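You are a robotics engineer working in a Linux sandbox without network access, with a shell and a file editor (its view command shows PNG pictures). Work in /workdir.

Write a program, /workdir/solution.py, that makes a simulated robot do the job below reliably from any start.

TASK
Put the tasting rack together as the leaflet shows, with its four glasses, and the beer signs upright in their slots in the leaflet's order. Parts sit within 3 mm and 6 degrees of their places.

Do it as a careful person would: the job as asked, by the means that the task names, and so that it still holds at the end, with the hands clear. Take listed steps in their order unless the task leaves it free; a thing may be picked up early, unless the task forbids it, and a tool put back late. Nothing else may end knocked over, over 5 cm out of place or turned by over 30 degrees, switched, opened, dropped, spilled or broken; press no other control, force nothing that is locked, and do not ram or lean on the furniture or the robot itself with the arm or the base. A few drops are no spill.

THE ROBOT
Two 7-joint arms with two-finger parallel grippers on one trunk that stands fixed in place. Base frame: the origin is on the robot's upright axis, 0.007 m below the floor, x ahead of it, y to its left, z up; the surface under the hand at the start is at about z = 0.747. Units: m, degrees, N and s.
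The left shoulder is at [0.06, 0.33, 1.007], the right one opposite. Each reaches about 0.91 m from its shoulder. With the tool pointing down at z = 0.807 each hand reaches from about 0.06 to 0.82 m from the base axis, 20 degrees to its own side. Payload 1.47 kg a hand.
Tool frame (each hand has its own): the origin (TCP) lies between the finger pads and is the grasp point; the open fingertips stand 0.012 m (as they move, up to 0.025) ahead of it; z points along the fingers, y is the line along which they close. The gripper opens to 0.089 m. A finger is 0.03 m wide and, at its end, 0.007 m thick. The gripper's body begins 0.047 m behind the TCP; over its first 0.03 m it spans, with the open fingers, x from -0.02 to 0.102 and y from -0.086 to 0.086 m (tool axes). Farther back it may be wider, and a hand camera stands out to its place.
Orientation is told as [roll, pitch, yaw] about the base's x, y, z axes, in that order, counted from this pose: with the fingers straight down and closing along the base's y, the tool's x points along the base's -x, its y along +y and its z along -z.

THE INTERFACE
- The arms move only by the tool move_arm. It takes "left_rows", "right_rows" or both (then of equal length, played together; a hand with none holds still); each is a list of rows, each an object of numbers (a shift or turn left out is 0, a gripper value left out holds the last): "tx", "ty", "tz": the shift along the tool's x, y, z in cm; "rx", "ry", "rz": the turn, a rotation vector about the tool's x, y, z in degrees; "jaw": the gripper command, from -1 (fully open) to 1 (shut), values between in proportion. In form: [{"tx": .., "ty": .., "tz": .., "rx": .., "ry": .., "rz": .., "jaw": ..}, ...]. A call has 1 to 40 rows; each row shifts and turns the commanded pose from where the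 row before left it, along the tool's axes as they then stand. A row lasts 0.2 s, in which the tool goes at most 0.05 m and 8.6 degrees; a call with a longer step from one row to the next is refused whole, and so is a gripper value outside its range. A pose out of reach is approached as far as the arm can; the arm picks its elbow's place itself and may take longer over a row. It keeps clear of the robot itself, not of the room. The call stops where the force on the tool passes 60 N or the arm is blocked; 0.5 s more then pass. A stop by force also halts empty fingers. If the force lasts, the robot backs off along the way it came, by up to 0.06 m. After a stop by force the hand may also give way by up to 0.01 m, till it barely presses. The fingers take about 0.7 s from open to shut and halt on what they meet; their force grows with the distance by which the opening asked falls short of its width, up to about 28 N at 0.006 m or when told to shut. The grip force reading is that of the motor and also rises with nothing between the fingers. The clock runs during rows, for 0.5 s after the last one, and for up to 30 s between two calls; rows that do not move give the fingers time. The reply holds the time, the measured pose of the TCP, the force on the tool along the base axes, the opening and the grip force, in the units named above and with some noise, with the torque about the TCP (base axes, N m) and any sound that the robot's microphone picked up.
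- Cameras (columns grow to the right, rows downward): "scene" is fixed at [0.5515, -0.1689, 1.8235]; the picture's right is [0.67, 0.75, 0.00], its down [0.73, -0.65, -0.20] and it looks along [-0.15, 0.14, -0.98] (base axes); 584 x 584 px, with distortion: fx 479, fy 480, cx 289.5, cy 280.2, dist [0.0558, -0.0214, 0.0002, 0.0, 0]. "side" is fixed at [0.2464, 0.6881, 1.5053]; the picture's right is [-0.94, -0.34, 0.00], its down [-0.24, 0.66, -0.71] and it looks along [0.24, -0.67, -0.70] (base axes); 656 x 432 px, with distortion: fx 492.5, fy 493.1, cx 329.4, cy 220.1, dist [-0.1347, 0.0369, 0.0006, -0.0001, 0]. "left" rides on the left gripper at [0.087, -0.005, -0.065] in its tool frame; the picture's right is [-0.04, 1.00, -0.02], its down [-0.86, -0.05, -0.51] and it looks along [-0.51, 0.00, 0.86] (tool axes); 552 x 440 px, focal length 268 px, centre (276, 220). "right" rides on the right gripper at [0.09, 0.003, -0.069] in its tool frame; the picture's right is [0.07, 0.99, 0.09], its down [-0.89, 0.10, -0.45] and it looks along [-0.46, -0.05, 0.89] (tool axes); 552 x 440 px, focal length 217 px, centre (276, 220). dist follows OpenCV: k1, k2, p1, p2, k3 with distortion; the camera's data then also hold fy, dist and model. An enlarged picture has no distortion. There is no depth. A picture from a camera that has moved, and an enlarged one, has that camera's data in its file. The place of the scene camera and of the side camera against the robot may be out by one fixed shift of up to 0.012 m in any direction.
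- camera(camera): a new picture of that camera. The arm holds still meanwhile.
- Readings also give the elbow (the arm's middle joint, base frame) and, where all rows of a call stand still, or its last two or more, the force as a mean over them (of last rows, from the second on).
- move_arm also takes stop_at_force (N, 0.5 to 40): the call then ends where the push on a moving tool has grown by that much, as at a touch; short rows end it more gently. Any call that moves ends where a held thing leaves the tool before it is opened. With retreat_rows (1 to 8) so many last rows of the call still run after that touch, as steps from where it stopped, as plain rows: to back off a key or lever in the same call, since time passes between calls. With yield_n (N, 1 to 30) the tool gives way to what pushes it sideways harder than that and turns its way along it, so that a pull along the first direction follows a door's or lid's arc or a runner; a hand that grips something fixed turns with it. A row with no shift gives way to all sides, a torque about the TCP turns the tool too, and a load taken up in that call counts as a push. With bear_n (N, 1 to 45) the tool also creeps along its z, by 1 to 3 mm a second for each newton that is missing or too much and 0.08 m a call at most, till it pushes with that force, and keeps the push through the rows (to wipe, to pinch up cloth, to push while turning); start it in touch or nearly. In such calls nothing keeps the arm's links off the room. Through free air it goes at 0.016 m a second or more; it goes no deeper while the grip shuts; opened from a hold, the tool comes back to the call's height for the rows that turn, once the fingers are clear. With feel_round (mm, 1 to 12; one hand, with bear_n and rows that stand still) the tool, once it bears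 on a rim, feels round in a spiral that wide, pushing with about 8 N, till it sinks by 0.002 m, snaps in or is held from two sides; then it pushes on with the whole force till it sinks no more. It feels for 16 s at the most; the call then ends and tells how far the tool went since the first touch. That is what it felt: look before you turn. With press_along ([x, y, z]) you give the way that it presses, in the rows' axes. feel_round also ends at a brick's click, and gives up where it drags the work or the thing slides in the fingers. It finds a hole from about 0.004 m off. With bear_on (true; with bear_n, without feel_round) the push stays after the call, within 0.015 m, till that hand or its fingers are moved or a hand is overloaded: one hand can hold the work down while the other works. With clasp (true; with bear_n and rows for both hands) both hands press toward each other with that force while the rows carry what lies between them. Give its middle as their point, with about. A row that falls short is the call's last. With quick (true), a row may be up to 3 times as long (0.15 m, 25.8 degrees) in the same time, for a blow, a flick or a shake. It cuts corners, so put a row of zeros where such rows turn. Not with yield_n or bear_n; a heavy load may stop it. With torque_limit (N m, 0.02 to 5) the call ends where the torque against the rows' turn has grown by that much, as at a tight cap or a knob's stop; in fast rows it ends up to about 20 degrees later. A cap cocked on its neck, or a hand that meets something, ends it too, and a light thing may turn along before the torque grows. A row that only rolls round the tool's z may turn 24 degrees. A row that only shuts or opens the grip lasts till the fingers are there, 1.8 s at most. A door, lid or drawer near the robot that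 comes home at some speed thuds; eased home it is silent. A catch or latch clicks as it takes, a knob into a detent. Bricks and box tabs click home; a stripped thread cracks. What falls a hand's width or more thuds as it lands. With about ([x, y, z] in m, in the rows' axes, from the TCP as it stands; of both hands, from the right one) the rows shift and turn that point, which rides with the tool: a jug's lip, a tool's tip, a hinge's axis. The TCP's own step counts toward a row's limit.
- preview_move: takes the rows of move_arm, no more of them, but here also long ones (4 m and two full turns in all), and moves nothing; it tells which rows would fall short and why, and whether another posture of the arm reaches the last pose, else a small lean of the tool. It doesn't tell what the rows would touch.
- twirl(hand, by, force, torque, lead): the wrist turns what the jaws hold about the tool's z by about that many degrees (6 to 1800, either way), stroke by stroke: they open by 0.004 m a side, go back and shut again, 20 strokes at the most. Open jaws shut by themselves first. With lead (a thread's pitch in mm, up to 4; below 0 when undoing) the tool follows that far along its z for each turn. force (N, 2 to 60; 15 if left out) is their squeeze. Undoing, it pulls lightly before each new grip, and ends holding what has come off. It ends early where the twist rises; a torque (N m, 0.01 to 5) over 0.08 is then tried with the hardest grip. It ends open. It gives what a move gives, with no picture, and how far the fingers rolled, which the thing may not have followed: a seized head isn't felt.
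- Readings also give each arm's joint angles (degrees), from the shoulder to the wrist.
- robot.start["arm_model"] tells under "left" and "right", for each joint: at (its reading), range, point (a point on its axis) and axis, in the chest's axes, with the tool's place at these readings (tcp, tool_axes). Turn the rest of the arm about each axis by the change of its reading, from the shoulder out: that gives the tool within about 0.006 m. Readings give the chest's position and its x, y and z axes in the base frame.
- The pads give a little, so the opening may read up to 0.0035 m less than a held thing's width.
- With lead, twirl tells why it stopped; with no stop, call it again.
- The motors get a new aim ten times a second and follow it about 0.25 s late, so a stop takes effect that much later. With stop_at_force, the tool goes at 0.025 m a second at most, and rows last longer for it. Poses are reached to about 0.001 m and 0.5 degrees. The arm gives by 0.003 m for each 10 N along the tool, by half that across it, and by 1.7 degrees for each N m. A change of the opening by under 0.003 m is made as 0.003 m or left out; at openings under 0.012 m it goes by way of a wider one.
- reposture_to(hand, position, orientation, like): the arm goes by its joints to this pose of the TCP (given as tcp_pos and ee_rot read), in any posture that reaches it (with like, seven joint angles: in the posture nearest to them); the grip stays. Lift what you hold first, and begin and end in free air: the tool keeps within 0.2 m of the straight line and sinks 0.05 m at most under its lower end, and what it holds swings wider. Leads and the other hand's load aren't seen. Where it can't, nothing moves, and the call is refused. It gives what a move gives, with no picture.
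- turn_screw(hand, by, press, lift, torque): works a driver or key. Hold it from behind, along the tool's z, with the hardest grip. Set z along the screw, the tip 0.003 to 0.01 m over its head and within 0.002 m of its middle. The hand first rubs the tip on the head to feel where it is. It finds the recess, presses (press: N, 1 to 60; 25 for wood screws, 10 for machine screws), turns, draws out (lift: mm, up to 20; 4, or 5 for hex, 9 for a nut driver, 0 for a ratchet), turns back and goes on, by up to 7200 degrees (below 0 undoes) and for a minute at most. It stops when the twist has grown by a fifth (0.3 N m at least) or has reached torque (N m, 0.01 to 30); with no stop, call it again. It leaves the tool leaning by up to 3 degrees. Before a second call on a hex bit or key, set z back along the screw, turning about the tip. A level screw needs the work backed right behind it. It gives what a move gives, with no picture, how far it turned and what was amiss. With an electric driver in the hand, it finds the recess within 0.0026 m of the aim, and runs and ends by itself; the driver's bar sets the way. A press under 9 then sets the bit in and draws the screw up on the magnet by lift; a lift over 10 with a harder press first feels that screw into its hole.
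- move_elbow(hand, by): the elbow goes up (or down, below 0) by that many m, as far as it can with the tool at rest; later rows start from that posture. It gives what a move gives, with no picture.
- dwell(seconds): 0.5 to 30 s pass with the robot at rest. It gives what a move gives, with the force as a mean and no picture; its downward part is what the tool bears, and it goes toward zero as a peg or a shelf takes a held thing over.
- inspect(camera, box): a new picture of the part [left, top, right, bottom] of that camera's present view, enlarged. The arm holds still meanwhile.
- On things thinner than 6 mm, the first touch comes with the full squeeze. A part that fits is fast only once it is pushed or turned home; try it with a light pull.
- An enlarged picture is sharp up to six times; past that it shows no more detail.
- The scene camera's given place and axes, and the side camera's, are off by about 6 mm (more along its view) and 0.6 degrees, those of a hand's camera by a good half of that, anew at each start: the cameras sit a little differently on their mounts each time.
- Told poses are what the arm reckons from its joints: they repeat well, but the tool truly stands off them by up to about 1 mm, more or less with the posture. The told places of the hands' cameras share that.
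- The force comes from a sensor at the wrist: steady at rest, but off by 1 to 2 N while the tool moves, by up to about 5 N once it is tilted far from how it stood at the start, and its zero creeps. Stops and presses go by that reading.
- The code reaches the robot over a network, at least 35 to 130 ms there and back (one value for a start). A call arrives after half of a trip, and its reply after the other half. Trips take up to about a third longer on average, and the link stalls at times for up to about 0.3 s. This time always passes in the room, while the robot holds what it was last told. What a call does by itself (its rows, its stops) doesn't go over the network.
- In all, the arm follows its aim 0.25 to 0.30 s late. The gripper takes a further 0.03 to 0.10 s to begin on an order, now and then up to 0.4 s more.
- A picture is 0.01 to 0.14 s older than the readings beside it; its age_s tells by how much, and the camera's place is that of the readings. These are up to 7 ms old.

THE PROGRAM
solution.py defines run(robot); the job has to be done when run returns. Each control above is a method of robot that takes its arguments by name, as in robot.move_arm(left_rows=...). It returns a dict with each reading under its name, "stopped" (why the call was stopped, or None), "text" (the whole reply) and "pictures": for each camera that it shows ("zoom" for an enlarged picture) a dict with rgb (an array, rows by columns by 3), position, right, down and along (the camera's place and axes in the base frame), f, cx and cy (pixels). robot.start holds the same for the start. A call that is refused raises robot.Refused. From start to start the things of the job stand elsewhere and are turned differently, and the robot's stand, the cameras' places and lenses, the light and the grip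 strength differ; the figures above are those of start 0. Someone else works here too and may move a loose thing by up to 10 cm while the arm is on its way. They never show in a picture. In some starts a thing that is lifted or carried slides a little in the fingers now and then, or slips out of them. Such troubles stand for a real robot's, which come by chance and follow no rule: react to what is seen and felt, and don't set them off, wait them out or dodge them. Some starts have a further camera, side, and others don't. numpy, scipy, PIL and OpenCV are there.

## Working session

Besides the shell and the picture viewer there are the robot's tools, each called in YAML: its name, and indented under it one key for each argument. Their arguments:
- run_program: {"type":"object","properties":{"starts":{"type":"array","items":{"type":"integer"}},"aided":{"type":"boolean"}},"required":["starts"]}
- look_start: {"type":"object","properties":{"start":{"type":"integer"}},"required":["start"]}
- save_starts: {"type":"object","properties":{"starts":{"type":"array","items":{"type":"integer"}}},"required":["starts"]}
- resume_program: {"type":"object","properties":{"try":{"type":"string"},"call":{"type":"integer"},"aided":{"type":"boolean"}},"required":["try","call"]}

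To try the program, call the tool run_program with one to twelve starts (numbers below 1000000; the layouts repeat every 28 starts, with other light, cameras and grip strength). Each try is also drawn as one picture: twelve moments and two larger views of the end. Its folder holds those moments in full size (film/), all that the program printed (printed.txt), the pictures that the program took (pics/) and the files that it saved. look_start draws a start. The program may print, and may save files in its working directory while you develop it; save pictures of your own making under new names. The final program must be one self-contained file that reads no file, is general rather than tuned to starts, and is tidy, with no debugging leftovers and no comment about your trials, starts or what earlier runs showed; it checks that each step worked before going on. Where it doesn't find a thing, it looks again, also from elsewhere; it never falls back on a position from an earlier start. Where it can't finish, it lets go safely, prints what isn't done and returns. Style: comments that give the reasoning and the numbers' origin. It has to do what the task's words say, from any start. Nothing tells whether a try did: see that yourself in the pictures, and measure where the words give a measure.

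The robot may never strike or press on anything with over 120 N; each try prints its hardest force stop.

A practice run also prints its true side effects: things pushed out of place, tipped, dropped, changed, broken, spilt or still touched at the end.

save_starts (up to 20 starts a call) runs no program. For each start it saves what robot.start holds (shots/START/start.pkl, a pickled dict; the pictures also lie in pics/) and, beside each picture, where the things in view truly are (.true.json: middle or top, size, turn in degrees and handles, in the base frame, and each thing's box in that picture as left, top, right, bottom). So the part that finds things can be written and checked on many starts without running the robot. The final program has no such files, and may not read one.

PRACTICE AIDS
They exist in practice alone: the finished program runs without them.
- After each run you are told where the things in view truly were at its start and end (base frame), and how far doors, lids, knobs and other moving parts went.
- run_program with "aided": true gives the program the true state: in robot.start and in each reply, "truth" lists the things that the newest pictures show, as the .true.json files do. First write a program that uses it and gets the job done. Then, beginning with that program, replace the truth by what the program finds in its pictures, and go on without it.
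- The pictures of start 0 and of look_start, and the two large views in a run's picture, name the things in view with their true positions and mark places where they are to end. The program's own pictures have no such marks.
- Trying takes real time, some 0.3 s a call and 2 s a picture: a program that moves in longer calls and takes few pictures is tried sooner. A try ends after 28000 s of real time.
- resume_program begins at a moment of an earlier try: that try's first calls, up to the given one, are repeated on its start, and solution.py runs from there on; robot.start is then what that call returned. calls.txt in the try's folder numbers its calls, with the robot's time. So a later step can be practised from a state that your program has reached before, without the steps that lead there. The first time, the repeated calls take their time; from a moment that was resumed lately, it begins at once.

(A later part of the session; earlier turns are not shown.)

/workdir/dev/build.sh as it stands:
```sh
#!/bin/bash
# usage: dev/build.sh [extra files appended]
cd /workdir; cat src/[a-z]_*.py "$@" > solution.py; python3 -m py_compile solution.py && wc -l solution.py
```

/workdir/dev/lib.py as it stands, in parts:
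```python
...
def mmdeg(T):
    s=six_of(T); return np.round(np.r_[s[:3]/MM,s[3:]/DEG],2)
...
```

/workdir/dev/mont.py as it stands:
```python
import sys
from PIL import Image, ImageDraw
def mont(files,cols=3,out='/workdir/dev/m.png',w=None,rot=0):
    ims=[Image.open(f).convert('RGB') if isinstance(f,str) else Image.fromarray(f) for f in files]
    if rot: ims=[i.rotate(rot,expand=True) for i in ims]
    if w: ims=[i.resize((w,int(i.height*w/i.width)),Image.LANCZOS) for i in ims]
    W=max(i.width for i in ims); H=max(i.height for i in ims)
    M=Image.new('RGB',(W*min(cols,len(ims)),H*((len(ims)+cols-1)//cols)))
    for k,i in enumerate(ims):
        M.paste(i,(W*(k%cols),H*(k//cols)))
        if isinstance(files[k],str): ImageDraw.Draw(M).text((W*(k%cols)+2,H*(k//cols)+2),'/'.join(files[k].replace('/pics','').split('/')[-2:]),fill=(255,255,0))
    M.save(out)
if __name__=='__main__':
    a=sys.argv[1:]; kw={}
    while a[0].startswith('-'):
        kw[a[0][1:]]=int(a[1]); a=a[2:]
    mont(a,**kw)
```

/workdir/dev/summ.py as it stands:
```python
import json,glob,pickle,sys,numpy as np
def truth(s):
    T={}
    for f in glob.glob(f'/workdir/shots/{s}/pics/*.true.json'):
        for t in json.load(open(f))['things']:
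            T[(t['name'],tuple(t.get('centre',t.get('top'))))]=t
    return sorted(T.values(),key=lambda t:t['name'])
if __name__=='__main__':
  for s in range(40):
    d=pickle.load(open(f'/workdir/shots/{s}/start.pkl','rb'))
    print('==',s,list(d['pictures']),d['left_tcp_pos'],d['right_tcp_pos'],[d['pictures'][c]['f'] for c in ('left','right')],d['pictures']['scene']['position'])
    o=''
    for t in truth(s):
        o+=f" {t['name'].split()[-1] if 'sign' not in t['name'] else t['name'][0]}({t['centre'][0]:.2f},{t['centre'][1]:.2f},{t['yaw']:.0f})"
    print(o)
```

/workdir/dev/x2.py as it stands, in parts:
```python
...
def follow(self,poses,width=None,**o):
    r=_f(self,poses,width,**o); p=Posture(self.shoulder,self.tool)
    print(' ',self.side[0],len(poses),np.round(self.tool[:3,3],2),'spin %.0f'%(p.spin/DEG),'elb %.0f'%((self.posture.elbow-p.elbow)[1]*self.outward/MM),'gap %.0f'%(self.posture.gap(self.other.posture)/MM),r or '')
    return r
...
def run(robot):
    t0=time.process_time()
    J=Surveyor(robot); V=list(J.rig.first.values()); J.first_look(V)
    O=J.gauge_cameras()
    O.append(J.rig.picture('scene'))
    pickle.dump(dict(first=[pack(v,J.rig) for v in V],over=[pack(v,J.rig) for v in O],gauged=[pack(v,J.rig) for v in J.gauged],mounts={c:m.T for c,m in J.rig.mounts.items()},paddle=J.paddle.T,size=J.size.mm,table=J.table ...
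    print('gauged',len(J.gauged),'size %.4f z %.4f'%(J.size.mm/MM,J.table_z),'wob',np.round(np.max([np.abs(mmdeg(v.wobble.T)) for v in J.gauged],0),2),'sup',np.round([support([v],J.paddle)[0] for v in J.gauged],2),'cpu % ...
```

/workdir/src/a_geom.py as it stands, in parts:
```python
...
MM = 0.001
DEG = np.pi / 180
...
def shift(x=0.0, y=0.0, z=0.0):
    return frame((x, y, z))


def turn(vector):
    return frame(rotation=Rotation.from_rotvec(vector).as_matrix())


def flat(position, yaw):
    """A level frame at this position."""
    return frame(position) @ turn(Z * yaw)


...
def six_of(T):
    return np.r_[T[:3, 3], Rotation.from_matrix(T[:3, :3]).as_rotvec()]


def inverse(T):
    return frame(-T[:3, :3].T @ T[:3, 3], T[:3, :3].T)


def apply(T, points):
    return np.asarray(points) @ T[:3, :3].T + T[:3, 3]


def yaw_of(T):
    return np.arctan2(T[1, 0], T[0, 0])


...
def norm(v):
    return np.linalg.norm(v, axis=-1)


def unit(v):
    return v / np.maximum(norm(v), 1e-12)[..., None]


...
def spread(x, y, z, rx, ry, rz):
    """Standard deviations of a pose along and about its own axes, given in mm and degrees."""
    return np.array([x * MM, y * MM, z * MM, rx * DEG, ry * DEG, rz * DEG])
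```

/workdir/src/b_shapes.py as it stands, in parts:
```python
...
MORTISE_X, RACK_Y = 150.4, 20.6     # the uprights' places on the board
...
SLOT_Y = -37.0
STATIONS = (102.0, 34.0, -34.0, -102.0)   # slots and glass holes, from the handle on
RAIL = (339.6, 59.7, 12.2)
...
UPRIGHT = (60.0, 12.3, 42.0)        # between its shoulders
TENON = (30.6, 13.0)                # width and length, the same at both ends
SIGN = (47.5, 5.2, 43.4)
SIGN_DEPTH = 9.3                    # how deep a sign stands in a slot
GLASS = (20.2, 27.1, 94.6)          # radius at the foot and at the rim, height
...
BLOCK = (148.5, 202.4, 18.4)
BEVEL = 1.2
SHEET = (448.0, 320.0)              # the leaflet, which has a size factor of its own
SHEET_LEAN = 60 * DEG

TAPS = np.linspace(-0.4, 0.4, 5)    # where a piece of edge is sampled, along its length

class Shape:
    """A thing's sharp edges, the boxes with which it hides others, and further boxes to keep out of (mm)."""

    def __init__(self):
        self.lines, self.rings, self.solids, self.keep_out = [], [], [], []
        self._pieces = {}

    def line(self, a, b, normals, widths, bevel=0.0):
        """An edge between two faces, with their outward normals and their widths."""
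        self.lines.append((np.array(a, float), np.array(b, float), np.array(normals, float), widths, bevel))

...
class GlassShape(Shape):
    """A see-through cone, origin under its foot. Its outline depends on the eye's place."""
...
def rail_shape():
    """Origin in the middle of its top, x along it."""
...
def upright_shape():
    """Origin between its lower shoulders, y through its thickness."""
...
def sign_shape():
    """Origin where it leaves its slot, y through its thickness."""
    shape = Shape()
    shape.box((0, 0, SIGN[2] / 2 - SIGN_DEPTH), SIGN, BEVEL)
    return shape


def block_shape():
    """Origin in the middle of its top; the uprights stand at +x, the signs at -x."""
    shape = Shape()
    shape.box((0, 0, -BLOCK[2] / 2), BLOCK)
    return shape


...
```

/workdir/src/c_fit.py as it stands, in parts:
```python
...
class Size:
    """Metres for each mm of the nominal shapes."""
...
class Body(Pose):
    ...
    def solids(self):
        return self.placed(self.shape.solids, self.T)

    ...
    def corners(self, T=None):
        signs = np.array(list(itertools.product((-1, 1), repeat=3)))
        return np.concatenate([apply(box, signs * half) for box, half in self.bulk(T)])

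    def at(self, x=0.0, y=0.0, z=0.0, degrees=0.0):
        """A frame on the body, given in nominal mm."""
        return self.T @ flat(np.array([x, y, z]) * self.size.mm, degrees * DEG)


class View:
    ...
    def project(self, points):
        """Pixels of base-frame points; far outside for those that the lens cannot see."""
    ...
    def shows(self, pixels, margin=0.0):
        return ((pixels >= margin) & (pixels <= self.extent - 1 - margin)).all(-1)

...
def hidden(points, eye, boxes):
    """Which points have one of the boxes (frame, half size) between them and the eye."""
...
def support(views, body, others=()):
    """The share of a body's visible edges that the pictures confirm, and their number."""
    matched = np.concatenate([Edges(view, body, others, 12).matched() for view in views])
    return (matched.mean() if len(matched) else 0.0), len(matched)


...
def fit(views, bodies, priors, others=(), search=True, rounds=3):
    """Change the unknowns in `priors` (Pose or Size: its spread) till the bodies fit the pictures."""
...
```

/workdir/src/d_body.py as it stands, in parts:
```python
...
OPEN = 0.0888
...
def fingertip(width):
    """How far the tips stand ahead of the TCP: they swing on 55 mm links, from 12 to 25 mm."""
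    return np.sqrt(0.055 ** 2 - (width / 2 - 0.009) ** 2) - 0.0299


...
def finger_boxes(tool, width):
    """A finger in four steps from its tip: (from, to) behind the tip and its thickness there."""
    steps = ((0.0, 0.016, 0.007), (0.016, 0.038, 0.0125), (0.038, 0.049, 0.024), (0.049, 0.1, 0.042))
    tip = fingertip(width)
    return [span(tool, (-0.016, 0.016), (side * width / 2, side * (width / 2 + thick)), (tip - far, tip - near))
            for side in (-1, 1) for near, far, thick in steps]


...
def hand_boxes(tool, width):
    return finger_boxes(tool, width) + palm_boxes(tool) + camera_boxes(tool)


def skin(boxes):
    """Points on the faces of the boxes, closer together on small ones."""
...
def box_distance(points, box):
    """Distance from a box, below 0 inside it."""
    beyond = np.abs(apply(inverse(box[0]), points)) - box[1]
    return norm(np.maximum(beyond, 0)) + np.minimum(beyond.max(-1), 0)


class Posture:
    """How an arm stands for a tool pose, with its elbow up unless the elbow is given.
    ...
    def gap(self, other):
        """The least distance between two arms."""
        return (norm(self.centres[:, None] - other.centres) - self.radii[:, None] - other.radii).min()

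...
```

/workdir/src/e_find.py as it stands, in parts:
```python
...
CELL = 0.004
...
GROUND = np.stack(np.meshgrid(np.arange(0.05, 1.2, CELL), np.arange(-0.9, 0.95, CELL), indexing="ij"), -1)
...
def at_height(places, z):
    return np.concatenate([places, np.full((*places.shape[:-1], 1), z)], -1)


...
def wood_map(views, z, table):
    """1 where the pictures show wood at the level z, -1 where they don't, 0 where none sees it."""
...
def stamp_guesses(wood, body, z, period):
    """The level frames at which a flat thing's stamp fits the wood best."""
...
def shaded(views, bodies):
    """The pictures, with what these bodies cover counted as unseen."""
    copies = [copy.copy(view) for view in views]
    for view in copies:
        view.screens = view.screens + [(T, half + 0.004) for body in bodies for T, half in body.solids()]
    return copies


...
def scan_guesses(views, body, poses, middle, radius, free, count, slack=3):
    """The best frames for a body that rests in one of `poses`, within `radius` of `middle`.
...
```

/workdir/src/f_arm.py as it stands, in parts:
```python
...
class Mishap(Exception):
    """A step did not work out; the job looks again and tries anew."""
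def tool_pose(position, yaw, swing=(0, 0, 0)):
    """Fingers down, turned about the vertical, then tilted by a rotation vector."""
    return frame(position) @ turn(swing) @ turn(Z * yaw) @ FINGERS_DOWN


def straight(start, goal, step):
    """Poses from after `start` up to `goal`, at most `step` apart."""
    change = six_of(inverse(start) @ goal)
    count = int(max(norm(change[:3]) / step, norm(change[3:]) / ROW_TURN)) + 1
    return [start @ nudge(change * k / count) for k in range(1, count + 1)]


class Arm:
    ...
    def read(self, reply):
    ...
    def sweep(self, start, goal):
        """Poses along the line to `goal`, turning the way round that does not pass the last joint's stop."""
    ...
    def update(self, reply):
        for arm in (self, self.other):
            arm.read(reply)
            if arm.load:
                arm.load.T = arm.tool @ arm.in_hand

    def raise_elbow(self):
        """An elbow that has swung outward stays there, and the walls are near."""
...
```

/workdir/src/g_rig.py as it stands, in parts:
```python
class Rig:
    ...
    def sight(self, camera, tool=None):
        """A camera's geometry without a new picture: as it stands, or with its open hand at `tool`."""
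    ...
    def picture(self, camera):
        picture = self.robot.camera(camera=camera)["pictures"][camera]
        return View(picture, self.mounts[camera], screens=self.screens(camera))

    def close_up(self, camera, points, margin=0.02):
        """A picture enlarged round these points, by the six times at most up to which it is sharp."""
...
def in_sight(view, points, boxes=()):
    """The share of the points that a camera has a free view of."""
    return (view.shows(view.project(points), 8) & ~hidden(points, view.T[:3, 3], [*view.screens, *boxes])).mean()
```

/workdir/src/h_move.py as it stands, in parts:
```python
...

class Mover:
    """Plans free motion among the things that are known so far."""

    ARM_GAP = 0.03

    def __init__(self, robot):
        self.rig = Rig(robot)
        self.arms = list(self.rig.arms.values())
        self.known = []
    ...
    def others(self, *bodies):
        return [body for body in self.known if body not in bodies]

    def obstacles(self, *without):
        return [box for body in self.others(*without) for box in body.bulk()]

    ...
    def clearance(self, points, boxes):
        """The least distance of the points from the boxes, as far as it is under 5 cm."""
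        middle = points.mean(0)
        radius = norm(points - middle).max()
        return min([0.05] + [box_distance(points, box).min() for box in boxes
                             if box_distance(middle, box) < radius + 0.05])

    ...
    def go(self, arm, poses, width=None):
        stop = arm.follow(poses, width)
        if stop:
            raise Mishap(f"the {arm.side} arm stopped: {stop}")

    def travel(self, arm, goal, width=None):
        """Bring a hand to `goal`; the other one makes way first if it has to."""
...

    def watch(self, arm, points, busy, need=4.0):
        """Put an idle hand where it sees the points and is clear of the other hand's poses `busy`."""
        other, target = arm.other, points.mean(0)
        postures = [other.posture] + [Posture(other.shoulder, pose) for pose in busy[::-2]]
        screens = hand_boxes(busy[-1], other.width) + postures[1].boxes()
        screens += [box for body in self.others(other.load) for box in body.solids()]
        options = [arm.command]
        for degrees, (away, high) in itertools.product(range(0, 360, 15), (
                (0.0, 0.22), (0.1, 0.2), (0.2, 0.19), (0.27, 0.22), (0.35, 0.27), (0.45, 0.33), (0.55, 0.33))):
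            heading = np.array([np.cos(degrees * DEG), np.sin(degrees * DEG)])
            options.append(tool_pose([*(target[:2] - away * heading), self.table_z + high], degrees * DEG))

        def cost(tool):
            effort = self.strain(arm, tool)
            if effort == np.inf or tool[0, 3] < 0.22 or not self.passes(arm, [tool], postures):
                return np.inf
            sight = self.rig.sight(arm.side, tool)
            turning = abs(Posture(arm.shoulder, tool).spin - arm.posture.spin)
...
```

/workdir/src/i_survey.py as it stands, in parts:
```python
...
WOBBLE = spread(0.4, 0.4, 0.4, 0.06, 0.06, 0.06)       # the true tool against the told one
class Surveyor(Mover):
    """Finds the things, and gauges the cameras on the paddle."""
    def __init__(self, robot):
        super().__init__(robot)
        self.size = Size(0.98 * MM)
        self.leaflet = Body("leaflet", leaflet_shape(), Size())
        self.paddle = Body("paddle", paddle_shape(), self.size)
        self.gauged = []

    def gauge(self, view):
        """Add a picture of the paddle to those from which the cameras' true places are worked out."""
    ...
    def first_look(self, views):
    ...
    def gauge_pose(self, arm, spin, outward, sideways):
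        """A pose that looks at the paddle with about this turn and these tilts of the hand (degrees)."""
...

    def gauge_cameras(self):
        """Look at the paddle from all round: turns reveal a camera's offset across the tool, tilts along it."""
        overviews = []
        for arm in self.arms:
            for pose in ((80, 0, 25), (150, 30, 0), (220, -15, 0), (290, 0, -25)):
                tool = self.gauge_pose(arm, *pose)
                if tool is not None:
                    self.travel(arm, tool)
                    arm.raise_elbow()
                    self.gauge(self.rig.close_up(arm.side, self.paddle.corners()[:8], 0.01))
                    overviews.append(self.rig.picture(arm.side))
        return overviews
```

View /workdir/dev/m.png

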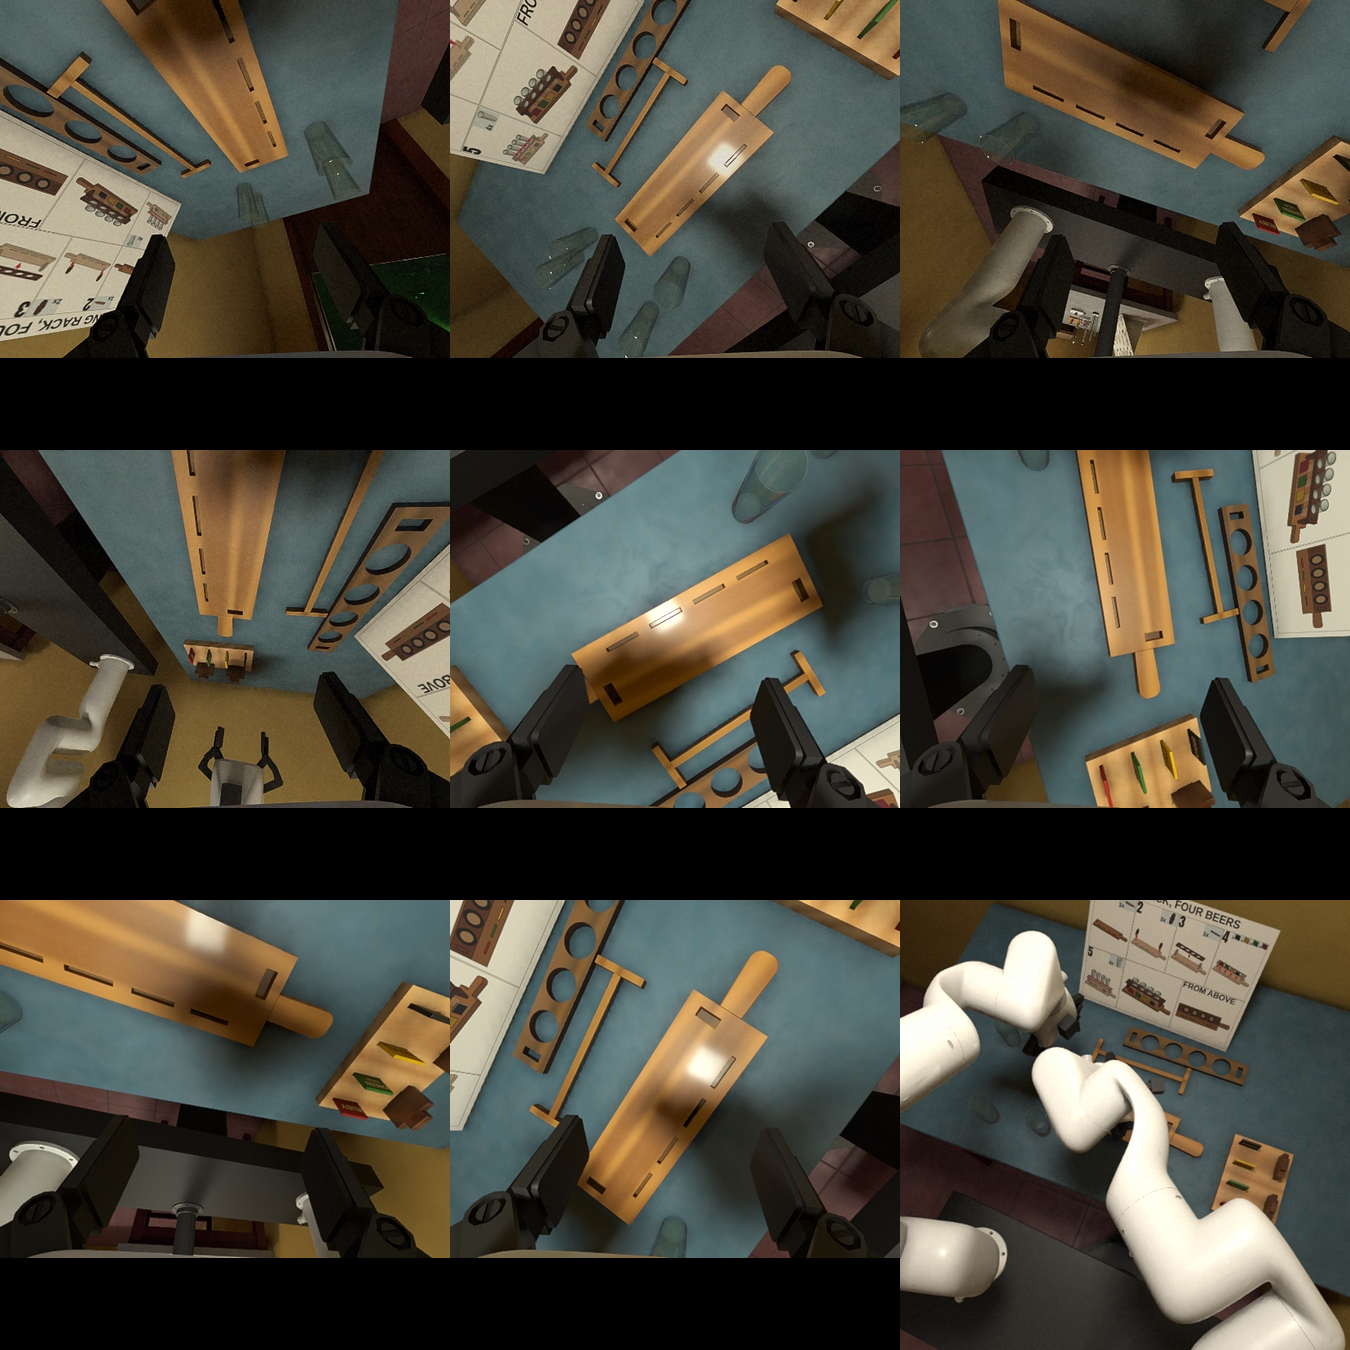

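```bash
cd /workdir && cat > dev/t6.py <<'E'
exec(open('/workdir/dev/lib.py').read())
class R: Refused=Exception
for s in range(int(sys.argv[1]),int(sys.argv[2])):
    r=R(); r.start=pickle.load(open(f'/workdir/shots/{s}/start.pkl','rb')); TR=truth(s)
    J=Surveyor(r); V=list(J.rig.first.values()); J.first_look(V); t0=time.time()
    t=[t for t in TR if 'paddle' in t['name']][0]; e=mmdeg(inverse(flat([*t['centre'][:2],t['foot_top_z'][1]],t['yaw']*DEG)@shift(-41*J.size.mm))@J.paddle.T)
    o=f'{s:2d} g{len(J.gauged)} p{np.round(e[[0,1,2,5]])} s{J.size.mm*422/t["size"][0]:.3f} T{np.round(J.table[1][:2]*2,2)} '
    g=Body('glass',GlassShape(),J.size)
    G=scan_guesses(shaded(V,[J.leaflet]),g,[shift(z=J.table_z)],J.table[0][:3,3],.66,lambda p:box_distance(p,J.table)<-.015,7,slack=3)
    P=np.array([t['centre'][:2] for t in TR if t['name']=='tasting glass'])
    for sc,T in G:
        d=norm(P-T[:2,3]).min()/MM; o+=' %.2f%s'%(sc,'(%.0f)'%d if d<15 else '*')
    print(o,'%.0fs'%(time.time()-t0),flush=True)
E
(python3 dev/t6.py 0 14 > /tmp/a.txt 2>&1 & python3 dev/t6.py 14 28 > /tmp/b.txt 2>&1; wait); cat /tmp/a.txt /tmp/b.txt
```

```text
 0 g3 p[-1.  1. -3. -0.] s1.008 T[0.73 1.28]  0.44(1) 0.36(3) 0.31(7) 0.31(5) 0.19* 0.19* 0.19* 2s
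 1 g3 p[ 1.  0.  1. -1.] s0.999 T[0.72 1.26]  0.46(2) 0.41(4) 0.40(4) 0.30(6) 0.23* 0.20* 0.19* 2s
 2 g3 p[ 0. -1.  2.  1.] s0.980 T[0.73 1.25]  0.45(5) 0.39(5) 0.38(3) 0.33(0) 0.17* 0.16* 0.16* 3s
 3 g3 p[-0. -2. -5.  0.] s1.003 T[0.71 1.25]  0.43(2) 0.41(2) 0.37(3) 0.34(3) 0.20* 0.17* 0.17* 3s
 4 g3 p[ 1. -0. -1.  0.] s1.002 T[0.72 1.28]  0.43(2) 0.36(2) 0.36(1) 0.30(1) 0.21* 0.21* 0.18* 3s
 5 g3 p[-2. -6. -4.  0.] s1.004 T[0.72 1.25]  0.44(10) 0.33(6) 0.32(6) 0.31(6) 0.17* 0.17* 0.17* 2s
 6 g3 p[-1. -1.  0. -0.] s1.001 T[0.74 1.29]  0.36(1) 0.34(1) 0.33(0) 0.32(2) 0.20* 0.19* 0.19* 3s
 7 g3 p[ 1. -1. -2.  0.] s1.001 T[0.72 1.25]  0.43(2) 0.36(2) 0.34(2) 0.25(4) 0.18* 0.17* 0.17* 3s
 8 g3 p[ 1.  0.  3. -0.] s0.995 T[0.72 1.27]  0.37(0) 0.31(3) 0.24(4) 0.22* 0.20* 0.19* 0.18(2) 3s
 9 g3 p[-0.  0.  2. -0.] s0.995 T[0.71 1.25]  0.38(1) 0.38(1) 0.34(2) 0.33(3) 0.21* 0.19* 0.18* 3s
10 g3 p[-1. -2.  3. -0.] s0.994 T[0.72 1.24]  0.45(1) 0.37(4) 0.32(2) 0.28(4) 0.22* 0.19* 0.19* 3s
11 g3 p[-5.  3. -4. -0.] s1.007 T[0.72 1.29]  0.41(6) 0.41(9) 0.37(6) 0.36(7) 0.17* 0.17* 0.15* 3s
12 g3 p[ 0.  6.  5. -0.] s1.000 T[0.7  1.25]  0.35(4) 0.34(5) 0.29(4) 0.25(6) 0.23* 0.16* 0.16* 2s
13 g3 p[ 0.  3. -1. -0.] s0.997 T[0.71 1.22]  0.46(3) 0.43(3) 0.33(4) 0.31(6) 0.19* 0.17* 0.17* 2s
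14 g3 p[ 1. -1. -1. -0.] s0.998 T[0.73 1.27]  0.44(1) 0.38(2) 0.37(1) 0.36(3) 0.19* 0.18* 0.17* 2s
15 g3 p[ 1. -1. -1.  0.] s0.998 T[0.75 1.26]  0.39(2) 0.38(2) 0.36(2) 0.23(2) 0.18* 0.17* 0.17* 2s
16 g3 p[ 1.  2. -0.  0.] s0.988 T[0.74 1.29]  0.28(6) 0.26(4) 0.25(3) 0.19* 0.18* 0.17* 0.17* 3s
17 g3 p[ 1. -2.  3. -1.] s0.991 T[0.74 1.27]  0.44(1) 0.39(3) 0.37(4) 0.35(4) 0.23* 0.21* 0.21* 3s
18 g3 p[-1. -5.  5.  0.] s0.998 T[0.71 1.25]  0.47(5) 0.44(4) 0.29(5) 0.27(4) 0.18* 0.17* 0.17* 3s
19 g3 p[ 1.  0.  2. -0.] s0.990 T[0.71 1.25]  0.42(2) 0.38(3) 0.38(4) 0.32(5) 0.27* 0.19* 0.19* 3s
20 g3 p[ -0.   6. -10.  -0.] s1.010 T[0.73 1.28]  0.37(7) 0.30(6) 0.29(10) 0.26(7) 0.21* 0.19* 0.17* 2s
21 g3 p[-2. -3.  2.  0.] s1.006 T[0.72 1.26]  0.43(4) 0.36(4) 0.33(7) 0.25(7) 0.17* 0.17* 0.17* 2s
22 g3 p[-0.  3.  5.  0.] s0.995 T[0.72 1.24]  0.44(4) 0.42(3) 0.31(3) 0.31(2) 0.20* 0.18* 0.18* 3s
23 g3 p[ 2. -1. -3.  0.] s1.000 T[0.72 1.26]  0.31(4) 0.30(1) 0.25(4) 0.19* 0.19* 0.19* 0.18* 2s
24 g3 p[ 2. -1.  2. -0.] s0.998 T[0.71 1.26]  0.39(2) 0.34(5) 0.31(5) 0.30(1) 0.16* 0.16* 0.16* 2s
25 g3 p[ 2. -3.  3. -0.] s0.996 T[0.74 1.27]  0.44(6) 0.41(5) 0.38(3) 0.35(3) 0.17* 0.16* 0.16* 3s
26 g3 p[ 1. -4. -2.  1.] s1.007 T[0.73 1.26]  0.36(3) 0.34(6) 0.29(3) 0.25(5) 0.19* 0.17* 0.16* 2s
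27 g3 p[ 0. -4.  1.  0.] s0.995 T[0.72 1.27]  0.40(4) 0.37(4) 0.25(2) 0.24(2) 0.20* 0.19* 0.18* 2s
```

```bash
cd /workdir && git init -q 2>/dev/null; mv src/i_survey.py src/j_survey.py; cat > src/i_parts.py <<'E'


# ---------------------------------------------------------------------------
# The loose parts, and how a hand can hold them
# ---------------------------------------------------------------------------

class Grasp:
    """The tool's frame on a part, the width between the pads, and how much less good a hold it is."""

    def __init__(self, tips, width, cost):
        self.T, self.width, self.cost = tips @ shift(z=-fingertip(width)), width, cost


class Part(Body):
    DEPTH = 0.0                 # how far it sinks into its place (mm)
    TURNS = (0, 180)            # the turns at which it fits its place
    ROOM = 0.008                # between it and each open finger
    TILTS = (0, 12, -12, 24, -24, 36, -36)              # of the hand about its closing line

    def holds(self):
        """Where the fingertips end (x, z), the hand's turn, the width there, and a cost."""
        raise NotImplementedError

    def grasps(self):
        mm = self.size.mm
        return [Grasp(tool_pose((x * mm, 0, z * mm), degrees * DEG) @ turn(Y * tilt * DEG), width * mm,
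                      cost + abs(tilt) / 30 + (tilt / 30) ** 2)
                for x, z, degrees, width, cost in self.holds() for tilt in self.TILTS]


class Upright(Part):
    DEPTH = TENON[1]

    def __init__(self, size):
        super().__init__("upright", upright_shape(), size)

    def holds(self):
        return ([(0, 28, degrees, UPRIGHT[1], 0.0) for degrees in (0, 180)]
                + [(0, 22, degrees, UPRIGHT[0], 0.5) for degrees in (90, 270)])


class Sign(Part):
    DEPTH = SIGN_DEPTH

    def __init__(self, size):
        super().__init__("sign", sign_shape(), size)

    def holds(self):
        return ([(0, z, degrees, SIGN[1], z / 100) for degrees in (0, 180) for z in (15, 19, 22)]
                + [(0, 14, degrees, SIGN[0], 0.8) for degrees in (90, 270)])


class Rail(Part):
    DEPTH = TENON[1]
    ROOM = 0.005
    TILTS = (0,)

    def __init__(self, size):
        super().__init__("rail", rail_shape(), size)

    def holds(self):
        return [(x, z, degrees, RAIL[1], abs(x) / 50 + (z + 10) / 5)
                for x in range(-68, 69, 17) for z in (-10, -7.5) for degrees in (0, 180)]


class Glass(Part):
    DEPTH = UPRIGHT[2] + RAIL[2]
    TURNS = range(0, 360, 30)
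    ROOM = 0.01

    def __init__(self, size):
        super().__init__("glass", GlassShape(), size)

    def holds(self):
        return [(0, 68, degrees, 2 * GLASS[1], 0.0) for degrees in self.TURNS]
E
python3 - <<'E'
p='/workdir/src/j_survey.py'; s=open(p).read()
s=s.replace('''        self.gauged = []

''','''        self.block = Body("block", block_shape(), self.size)
        self.rest = Body("rest", Shape(), Size())
        self.rail = Rail(self.size)
        self.uprights = [Upright(self.size) for _ in range(2)]
        self.signs = [Sign(self.size) for _ in STATIONS]
        self.glasses = [Glass(self.size) for _ in STATIONS]
        self.stock = dict(zip(self.uprights + self.signs, STOCK))     # what still stands in the block
        self.gauged = []

''')
old=s[s.index('        overviews = []'):]
s=s.replace(old,'''        for arm in self.arms:
            poses = [(80, 0, 25), (150, 30, 0), (220, -15, 0), (290, 0, -25)]
            for pose in poses[::1 if arm.joints[6] < 0 else -1]:
                tool = self.gauge_pose(arm, *pose)
                if tool is not None:
                    self.travel(arm, tool)
                    arm.raise_elbow()
                    self.gauge(self.rig.close_up(arm.side, self.paddle.corners()[:8], 0.01))

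    def look_over(self, x, y):
        """A picture of the table round a spot, given in shares of the table's half depth and half width."""
        spot = apply(self.table[0], self.table[1] * (x, y, 0))
        arm = self.rig.arms["left" if y > 0 else "right"]
        ring = spot + [0.22 * flat((0, 0, 0), degrees * DEG)[:3, 0] for degrees in range(0, 360, 30)]
        self.watch(arm, ring, [arm.other.command], stands=HIGH_STANDS)
        return self.rig.picture(arm.side)

    def settle(self, views, body, guess, prior):
        """Fit a body from a guess. Returns the share of its edges that is confirmed, less if few are in sight."""
        body.T = guess
        fit(views, [body], {body: prior}, self.others(body))
        share, count = support(views, body, self.others(body))
        return share * count / (count + 6)

    def wood_guesses(self, views, body, height):
        z = self.table_z + height * self.size.mm
        return [guess for _, guess in stamp_guesses(wood_map(shaded(views, self.known), z, self.table), body, z, 180)]

    def find_block(self, views):
        """The block looks the same after half a turn, but what stands in it does not."""
        parts = list(self.stock)
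        self.known = self.others(self.block, *parts)
        results = []
        for guess in self.wood_guesses(views, self.block, BLOCK[2]):
            share = self.settle(views, self.block, guess, spread(10, 10, 0, 0, 0, 3))
            for T in (self.block.T, self.block.at(degrees=180)):
                self.stand_block(T)
                results.append((share + np.mean([support(views, part, [self.block, *parts])[0] for part in parts]), T))
        score, T = max(results, key=lambda result: result[0])
        self.stand_block(T)
        if score > 1.1:
            self.known += [self.block, *parts]
        return self.block in self.known

    def stand_block(self, T):
        self.block.T = T
        for part, (x, y, degrees) in self.stock.items():
            part.T = self.block.at(x, y, 0, degrees)

    def find_rail(self, views):
        """It lies on a rest as thick as itself, or beside that, or aslant on it."""
        self.known = self.others(self.rail, self.rest)
        results = [(self.settle(views, self.rail, guess, spread(6, 6, 6, 6, 1.5, 1.5)), self.rail.T)
                   for guess in self.wood_guesses(views, self.rail, 1.7 * RAIL[2])[:3]]
        score, self.rail.T = max(results, key=lambda result: result[0])
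        if score > 0.6:
            self.known.append(self.rail)
            z = self.table_z + RAIL[2] * MM
            # Whatever wood shows near the rail's middle must be spared by the fingers.
            cells = at_height(GROUND[wood_map(shaded(views, self.known), z, self.table) > 0.3], z)
            near = (np.abs(apply(inverse(self.rail.T), cells)) < (0.1, 0.06, 1)).all(1)
            half = np.array([CELL / MM, CELL / MM, RAIL[2]]) / 2
            self.rest.shape.keep_out = [(cell / MM - Z * half, half) for cell in cells[near]]
            self.known.append(self.rest)
        return self.rail in self.known

    def bare_table(self, points):
        """Where on the table nothing stands that is known."""
        free = box_distance(points, self.table) < -0.01
        for box in self.obstacles(self.rest):
            free &= box_distance(points + Z * 0.01, box) > 0.012
        return free

    def find_glasses(self, views):
        missing = [glass for glass in self.glasses if glass not in self.known]
        if missing:
            probe = Glass(self.size)
            guesses = scan_guesses(shaded(views, [self.leaflet]), probe, [shift(z=self.table_z)], self.table[0][:3, 3],
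                                   norm(self.table[1][:2]), self.bare_table, len(missing) + 4)
            results = [(self.settle(views, probe, guess, spread(3, 3, 0, 0, 0, 0)), score, probe.T) for score, guess in guesses]
            self.results = results
            for share, score, T in sorted(results, key=lambda result: -result[0] - result[1]):
                if missing and share > 0.55 and score > 0.22:
                    missing[0].T = T
                    self.known.append(missing.pop(0))
        return not missing

    def read_leaflet(self):
        """The colours of the signs in the drawing of the finished rack, from the handle on."""
        panel = np.array([self.leaflet.at(x, y, 1)[:3, 3] for x in np.linspace(*PANEL[0], 4) for y in np.linspace(*PANEL[1], 3)])
        for camera, moved in (("scene", False), ("left", False), ("right", False), ("left", True), ("right", True)):
            if moved:
                arm = self.rig.arms[camera]
                self.watch(arm, panel, [arm.other.command], need=10)
            if in_sight(self.rig.sight(camera), panel) > 0.9:
                colours = drawn_signs(self.rig.close_up(camera, panel), self.leaflet)
                if colours is not None:
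                    return colours
        raise Mishap("the leaflet cannot be read")

    def order_signs(self, drawn, views):
        """Sort the signs as drawn. The best pairing does not depend on a camera's colour cast or gain."""
        likeness = np.zeros((4, 4))
        for view in views:
            colours = [face_colour(view, sign, self.known) for sign in self.signs]
            if all(colour is not None for colour in colours):
                likeness += tints(drawn) @ tints(np.array(colours)).T
        orders = sorted(itertools.permutations(range(4)), key=lambda order: -likeness[range(4), order].sum())
        self.margins = [likeness[range(4), order].sum() for order in orders[:2]]
        self.signs = [self.signs[k] for k in orders[0]]
        return likeness.any()

    def survey(self):
        views = list(self.rig.first.values())
        self.first_look(views)
        self.gauge_cameras()
        views += [self.look_over(0, 0.5), self.look_over(0, -0.4), self.rig.picture("scene")]
        self.views = views
        self.find_block(views)
        self.find_rail(views)
        self.find_glasses(views)
        self.drawn = self.read_leaflet()
        self.order_signs(self.drawn, views + [self.rig.close_up("right", self.block.corners())])
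''')
open(p,'w').write(s)

p='/workdir/src/b_shapes.py'; s=open(p).read()
s=s.replace('''BEVEL = 1.2
''','''STOCK = [(46.4, y, 90) for y in (-51.5, 51.5)] + [(-36.0, y, 0) for y in (-81, -27, 27, 81)]   # its slots
BEVEL = 1.2
''')
s=s.replace('''SHEET_LEAN = 60 * DEG
''','''SHEET_LEAN = 60 * DEG
PANEL = ((-115.0, 62.0), (20.0, 140.0))   # where on the sheet the finished rack is drawn, 147 wide
''')
open(p,'w').write(s)

p='/workdir/src/h_move.py'; s=open(p).read()
s=s.replace('''class Mover:''','''# Where a hand may stand to look at a spot: how far short of it, and how high over the table.
LOW_STANDS = ((0.0, 0.22), (0.1, 0.2), (0.2, 0.19), (0.27, 0.22), (0.35, 0.27), (0.45, 0.33), (0.55, 0.33))
HIGH_STANDS = ((-0.03, 0.3), (0.04, 0.3), (0.11, 0.3), (0.2, 0.3), (0.3, 0.3))


class Mover:''')
s=s.replace('busy, need=4.0):','busy, need=4.0, stands=LOW_STANDS):')
s=s.replace('''(
                (0.0, 0.22), (0.1, 0.2), (0.2, 0.19), (0.27, 0.22), (0.35, 0.27), (0.45, 0.33), (0.55, 0.33))):''','stands):')
open(p,'w').write(s)

p='/workdir/src/e_find.py'; s=open(p).read()
s+='''

def drawn_signs(view, leaflet):
    """The four signs' colours in the leaflet's drawing, from the handle on; None if it is not made out."""
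    across, up = np.arange(*PANEL[0], 0.5), np.arange(*PANEL[1], 0.5)
    sheet = at_height(np.stack(np.meshgrid(across, up), -1), 0.0) * leaflet.size.mm
    panel = view.colours(view.project(apply(leaflet.T, sheet)))
    # The drawn wood has little blue. Opening by 4 mm takes away the frame lines and the lettering.
    wood = (panel[..., 2] < 0.55 * np.percentile(panel[..., 2], 80)).astype(np.uint8)
    count, _, stats, _ = cv2.connectedComponentsWithStats(cv2.morphologyEx(wood, cv2.MORPH_OPEN, np.ones((7, 7))))
    if count < 2:
        return None
    left, bottom, width, *_ = stats[1 + stats[1:, cv2.CC_STAT_AREA].argmax()]
    if abs(width / 2 - 146) > 12:
        return None
    # The signs' middles, in widths of the drawing from its lower left corner; the handle is at the right.
    spots = np.rint(np.linspace((0.624, 0.120), (0.170, 0.205), 4) * width + (left, bottom)).astype(int)
    return np.array([np.median(panel[y - 6:y + 7, x - 9:x + 10], (0, 1)) for x, y in spots])


def face_colour(view, sign, bodies):
    """The colour of a standing sign's face, or None if too little of it is in sight."""
    eye = apply(inverse(sign.T), view.T[:3, 3])
    points = np.array([sign.at(x, np.sign(eye[1]) * SIGN[1] / 2, z)[:3, 3]
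                       for x in np.linspace(-18, 18, 7) for z in np.linspace(6, 28, 6)])
    pixels = view.project(points)
    boxes = view.screens + [box for body in bodies for box in body.solids()]
    shown = view.shows(pixels) & ~hidden(points, view.T[:3, 3], boxes)
    if shown.mean() < 0.4 or abs(unit(eye)[1]) * 0.034 * view.focal[0] / norm(eye) < 5:
        return None
    return np.median(view.colours(pixels[shown]), 0)


def tints(colours):
    """Red against green, green against blue and lightness, each relative to the set's."""
    red, green, blue = np.log(colours + 12).T
    features = np.c_[red - green, 0.7 * (green - blue), 0.25 * (red + green)]
    features -= features.mean(0)
    return features / np.linalg.norm(features)
'''
open(p,'w').write(s)
E
cat > src/k_job.py <<'E'


# ---------------------------------------------------------------------------
# The job
# ---------------------------------------------------------------------------

HOVER = 0.009               # a part waits this far over its hole while it is measured
LOOK_FROM = 0.045           # and an open hand this far over its grasp
LET_GO = 0.004              # each finger opens this far to let go


class Seat:
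    """A place on the paddle, which it keeps if the paddle shifts."""

    def __init__(self, paddle, T):
        self.paddle, self.on_paddle = paddle, inverse(paddle.T) @ T

    @property
    def T(self):
        return self.paddle.T @ self.on_paddle

    def turned(self, degrees):
        return Seat(self.paddle, self.T @ turn(Z * degrees * DEG))


class Assembler(Surveyor):
    def __init__(self, robot):
        super().__init__(robot)
        self.fitted = {}                                # the parts on the paddle, and where they sit

    # -- planning -----------------------------------------------------------

    def hand_room(self, part, tool, narrow, wide):
        """The least distance of the hand from the table and from all but the part, as it opens."""
        points = skin(hand_boxes(tool, wide) + finger_boxes(tool, narrow))
        return min(self.clearance(points, self.obstacles(part)), points[:, 2].min() - self.table_z)

    def plan(self, part, source, seat):
        """The best (cost, arm, grasp, turned seat) that takes the part from `source` to `seat`, or None."""
        strains = {}

        def strain(arm, tool):
            key = (arm, *np.round(tool, 4).ravel())
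            if key not in strains:
                strains[key] = max(self.strain(arm, shift(z=rise) @ tool) for rise in (0.0, 0.07))
            return strains[key]

        options = []
        seats = [seat.turned(degrees) for degrees in part.TURNS]
        for arm, grasp in itertools.product(self.arms, part.grasps()):
            take = source @ grasp.T
            if strain(arm, take) < np.inf:
                spin = Posture(arm.shoulder, take).spin
                for turned in seats:
                    put = turned.T @ grasp.T
                    if strain(arm, put) < np.inf:
                        turning = abs(Posture(arm.shoulder, put).spin - spin)
                        options.append((grasp.cost + strain(arm, take) + strain(arm, put) + 0.1 * turning
                                        + 0.5 * norm(take[:3, 3] - arm.shoulder), arm, grasp, turned))
        best = None
        for cost, arm, grasp, turned in sorted(options, key=lambda option: option[0]):
            if best and cost > best[0]:
                break
            rooms = np.array([self.hand_room(part, source @ grasp.T, grasp.width, grasp.width + 2 * part.ROOM),
                              self.hand_room(part, turned.T @ grasp.T, grasp.width, grasp.width + 2 * LET_GO)])
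            cost += np.maximum(1 - rooms / 0.005, 0).sum()
            if rooms.min() > MM and (not best or cost < best[0]):
                best = (cost, arm, grasp, turned)
        return best

    # -- looking ------------------------------------------------------------

    def close_ups(self, points, margin, cameras=("left", "right")):
        return [self.rig.close_up(camera, points, margin) for camera in cameras
                if in_sight(self.rig.sight(camera), points) > 0.2]

    def follow_paddle(self, views):
        """Measure where the paddle lies now; what is fitted on it goes along."""
        fit(views, [self.paddle], {self.paddle: spread(2, 2, 0, 0, 0, 0.6)}, self.known)
        fit(views, [self.paddle], {self.paddle: spread(1, 1, 0, 0, 0, 0.3), **{view.wobble: WOBBLE for view in views}},
            self.known, search=False)
        for part, seat in self.fitted.items():
            part.T = seat.T
        if support(views, self.paddle, self.known)[0] < 0.6:
            raise Mishap("the paddle is not where it was")

    def measure(self, views, part, prior):
        before = part.T
        if self.settle(views, part, before, prior) < 0.5:
            part.T = before
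            raise Mishap(f"the {part.name} is not where it should be")

    # -- handling -----------------------------------------------------------

    def pick(self, arm, part, grasp):
        opening = grasp.width + 2 * part.ROOM
        self.travel(arm, shift(z=LOOK_FROM) @ part.T @ grasp.T, OPEN)
        self.measure(self.close_ups(part.corners(), 0.015), part, part.STANDING)
        goal = part.T @ grasp.T
        above = shift(z=LOOK_FROM - 0.008) @ goal
        self.go(arm, straight(arm.command, above, 0.005) + [above] * 3, opening)
        if arm.follow(straight(above, goal, 0.004), stop_at_force=6):
            raise Mishap(f"the fingers met something on their way to the {part.name}")
        self.go(arm, [goal] * 3, 0.0)
        if not -0.005 < arm.width - grasp.width < 0.003:
            raise Mishap(f"the fingers closed to {arm.width / MM:.0f} mm on the {part.name}")
        arm.load, arm.in_hand = part, inverse(arm.tool) @ part.T
        self.stock.pop(part, None)
        self.fitted.pop(part, None)
        if arm.follow(straight(goal, shift(z=0.02) @ goal, 0.005), stop_at_force=20):
            raise Mishap(f"the {part.name} did not come up")

    def put(self, arm, part, seat):
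        def tool_for(height):
            return shift(z=height) @ seat.T @ inverse(arm.in_hand)

        depth = part.DEPTH * self.size.mm
        self.travel(arm, tool_for(depth + HOVER + 0.006))
        for _ in range(6):
            points = np.r_[part.corners(), part.corners(seat.T)]
            views = self.close_ups(points, 0.025)
            self.follow_paddle(views)
            # Between the pads it can only slide in their plane and swing about the closing line.
            closing = np.abs(arm.in_hand[1, :3])
            self.measure(views, part, spread(*(3.5 - 2.5 * closing), *(1.5 + 3.5 * closing)) * part.SEEN)
            arm.in_hand = inverse(arm.tool) @ part.T
            offset = arm.command @ inverse(arm.tool)
            hover = offset @ tool_for(depth + HOVER)
            change = six_of(inverse(arm.command) @ hover)
            self.go(arm, straight(arm.command, hover, 0.004) + [hover])
            if norm(change[:2]) > 0.004 or norm(change[3:]) > 3 * DEG:
                continue
            arm.follow(straight(hover, offset @ tool_for(-0.0015), 0.002), stop_at_force=5)
            if part.T[2, 3] - seat.T[2, 3] < 0.002:
                break
            self.go(arm, straight(arm.command, hover, 0.005))
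        else:
            raise Mishap(f"the {part.name} does not go in")
        arm.load = None
        self.go(arm, [arm.command] * 3, arm.width + 2 * LET_GO + 0.002)
        self.go(arm, straight(arm.command, shift(z=LOOK_FROM) @ arm.command, 0.01))
        self.go(arm, [shift(z=0.01) @ arm.command] * 3, OPEN)

    def inspect(self, part, seat):
        views = self.close_ups(part.corners(), 0.025)
        self.follow_paddle(views)
        self.measure(views, part, spread(1.5, 1.5, 2, 2, 2, 2) * part.SEEN)
        self.fitted[part] = Seat(self.paddle, part.T)
        return six_of(inverse(seat.T) @ part.T)

    def bring(self, part, seat):
        plan = self.plan(part, part.T, seat)
        if plan is None:
            raise Mishap(f"no hand can bring the {part.name} to its place")
        _, arm, grasp, seat = plan
        take, put = shift(z=LOOK_FROM) @ part.T @ grasp.T, shift(z=part.DEPTH * self.size.mm + HOVER) @ seat.T @ grasp.T
        busy = arm.sweep(arm.command, take) + arm.sweep(take, put)
        self.watch(arm.other, part.corners(put @ inverse(grasp.T)), busy)
        self.pick(arm, part, grasp)
        self.put(arm, part, seat)
        return self.inspect(part, seat)

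    def assemble(self):
        paddle = self.paddle
        for upright, x in zip(self.uprights, (-MORTISE_X, MORTISE_X)):
            self.bring(upright, Seat(paddle, paddle.at(x, RACK_Y, 0, 90)))
        first, second = (upright.at(z=UPRIGHT[2] + RAIL[2])[:3, 3] for upright in self.uprights)
        self.bring(self.rail, Seat(paddle, flat((first + second) / 2, np.arctan2(*(second - first)[1::-1]))))
        for sign, x in zip(self.signs, STATIONS):
            self.bring(sign, Seat(paddle, paddle.at(x, SLOT_Y)))
        for glass, x in zip(self.glasses, STATIONS):
            hole = self.rail.at(x)
            self.bring(glass, Seat(paddle, flat([*hole[:2, 3], paddle.T[2, 3]], yaw_of(hole))))
E
python3 - <<'E'
p='/workdir/src/i_parts.py'; s=open(p).read()
s=s.replace('''# of the hand about its closing line
''','''# of the hand about its closing line
    STANDING = spread(2.5, 2.5, 0.5, 2, 0.5, 2)         # how far off it may be from where it was last seen
    SEEN = np.ones(6)           # the shifts and turns that show in a picture
''')
s=s.replace('''    TILTS = (0,)
''','''    TILTS = (0,)
    STANDING = spread(3, 3, 2, 2, 0.7, 1)
''')
s=s.replace('''    ROOM = 0.01

''','''    ROOM = 0.01
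    STANDING = spread(4, 4, 0.5, 0, 0, 0)
    SEEN = np.array([1, 1, 1, 1, 1, 0])

''')
open(p,'w').write(s)
E
cat > dev/dbg.py <<'E'

import pickle,time,traceback,sys
np.set_printoptions(precision=3,suppress=True,linewidth=200)
LOG=open('log.txt','w'); REC=[]; ST=dict(truth=[],t=0,n=0,J=None)
def log(*a): print('%4d %5.0f'%(ST['n'],ST['t']),*a,file=LOG,flush=True)
def mmdeg(T):
    s=six_of(T); return np.round(np.r_[s[:3]/MM,s[3:]/DEG],1)
def camname(v): return [c for c,m in ST['J'].rig.mounts.items() if m is v.mount][0]
def pack(v):
    if 'pack' not in v._derived: v._derived['pack']=cv2.imencode('.png',v.rgb)[1]
    return dict(rgb=v._derived['pack'],told=v.told,focal=v.focal,centre=v.centre,dist=v.distortion,cam=camname(v),wobble=v.wobble.T,screens=v.screens)
class Spy:
    def __init__(s,r): s._r=r; s.start=r.start; s.Refused=r.Refused
    def __getattr__(s,n):
        f=getattr(s._r,n)
        def g(**k):
            ST['n']+=1; r=f(**k)
            if 'time' in r: ST['t']=r['time']; ST['last']=r
            if r.get('truth') and n in('camera','inspect'): ST['truth']=[t for t in ST['truth'] if ST.get('tn')==ST['n']-1]+r['truth']; ST['tn']=ST['n']
            return r
        return g
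_f=Arm.follow
def follow(self,poses,width=None,**o):
    r=_f(self,poses,width,**o); p=Posture(self.shoulder,self.tool); L=ST['last']
    log('   ',self.side[0],len(poses),np.round(self.tool[:3,3],4),'e',mmdeg(inverse(poses[-1])@self.tool)[:3],'w%.1f'%(self.width/MM),'F',self.force,'M',L[self.side+'_wrist_torque'],'spin %.0f'%(p.spin/DEG),'elb %.0f'%((self.posture.elbow-p.elbow)[1]*self.outward/MM),'gap %.0f'%(self.posture.gap(self.other.posture)/MM),o or '',r or '',[l for l in L['text'].split('\n') if 'sound' in l or 'heard' in l] or '')
    return r
Arm.follow=follow
def bodies_of(J): return [J.leaflet,J.paddle,J.block,J.rest,J.rail,*J.uprights,*J.signs,*J.glasses]
def snap(tag,views,**k):
    J=ST['J']; B=bodies_of(J)
    REC.append(dict(tag=tag,n=ST['n'],views=[pack(v) for v in views],T=[b.T for b in B],known=[b in J.known for b in B],mounts={c:m.T for c,m in J.rig.mounts.items()},size=J.size.mm,lsize=J.leaflet.size.mm,table=J.table,table_z=J.table_z,truth=ST['truth'],**{a:(B.index(b) if isinstance(b,Body) else b) for a,b in k.items()}))
def terr(b):
    c=b.corners(); c=(c.min(0)+c.max(0))/2
    T=[t for t in ST['truth'] if t['name'].endswith(b.name)]
    return min((np.round((c-t['centre'])/MM,1) for t in T),key=norm) if T else ''
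def wrapm(cls,name,pre=None,post=None):
    f=getattr(cls,name)
    def g(self,*a,**k):
        c=pre(self,*a,**k) if pre else None
        r=f(self,*a,**k)
        if post: post(self,c,r,*a,**k)
        return r
    setattr(cls,name,g)
def pre_m(J,views,part,prior,**k): snap('measure',views,part=part,prior=prior); return part.T
wrapm(Assembler,'measure',pre_m,lambda J,T,r,views,part,prior,**k: log('  measure#%d'%(len(REC)-1),part.name,mmdeg(inverse(T)@part.T),[(camname(v)[0],'%.2f/%d'%support([v],part,J.known)) for v in views],terr(part)))
wrapm(Assembler,'follow_paddle',lambda J,v:J.paddle.T,lambda J,T,r,views: log('  paddle',mmdeg(inverse(T)@J.paddle.T)[[0,1,5]],[(camname(v)[0],'%.2f/%d'%support([v],J.paddle,J.known),mmdeg(v.wobble.T)[:3]) for v in views]))
wrapm(Assembler,'plan',None,lambda J,c,r,part,*a: log('PLAN',part.name,r and ('%.2f'%r[0],r[1].side,'w%.0f'%(r[2].width/MM),np.round(r[2].T[:3,3]/MM),np.round(r[2].T[:3,2],2))))
wrapm(Assembler,'inspect',None,lambda J,c,r,part,seat: log('SITS',part.name,mmdeg(inverse(seat.T)@part.T)))
for n in ('find_block','find_rail','find_glasses'):
    wrapm(Surveyor,n,lambda J,v,n=n,**k:snap(n,v),lambda J,c,r,v,n=n,**k: log(n,r,len(v)))
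wrapm(Surveyor,'order_signs',lambda J,d,v:snap('order',v,drawn=d),lambda J,c,r,d,v: log('order',r,np.round(d).tolist(),getattr(J,'margins','')))
_ds=drawn_signs
def drawn_signs(v,l): snap('leaflet',[v]); return _ds(v,l)
wrapm(Surveyor,'gauge_cameras',None,lambda J,c,r: log('gauged',len(J.gauged),'size %.4f z %.4f'%(J.size.mm/MM,J.table_z),'wob',np.max([np.abs(mmdeg(v.wobble.T)) for v in J.gauged],0)))
wrapm(Mover,'__init__',lambda J,r: ST.update(J=J))
def run(robot):
    t0=time.process_time()
    try:
        J=Assembler(Spy(robot)); J.survey(); log([(round(a,2),round(float(b),2)) for a,b,_ in J.results]); J.assemble()
    except Exception as e:
        log(traceback.format_exc()); print('FAIL',e)
    log('cpu',time.process_time()-t0)
    pickle.dump(REC,open('rec.pkl','wb'))
E
dev/build.sh dev/dbg.py
```

```text
1691 solution.py
```

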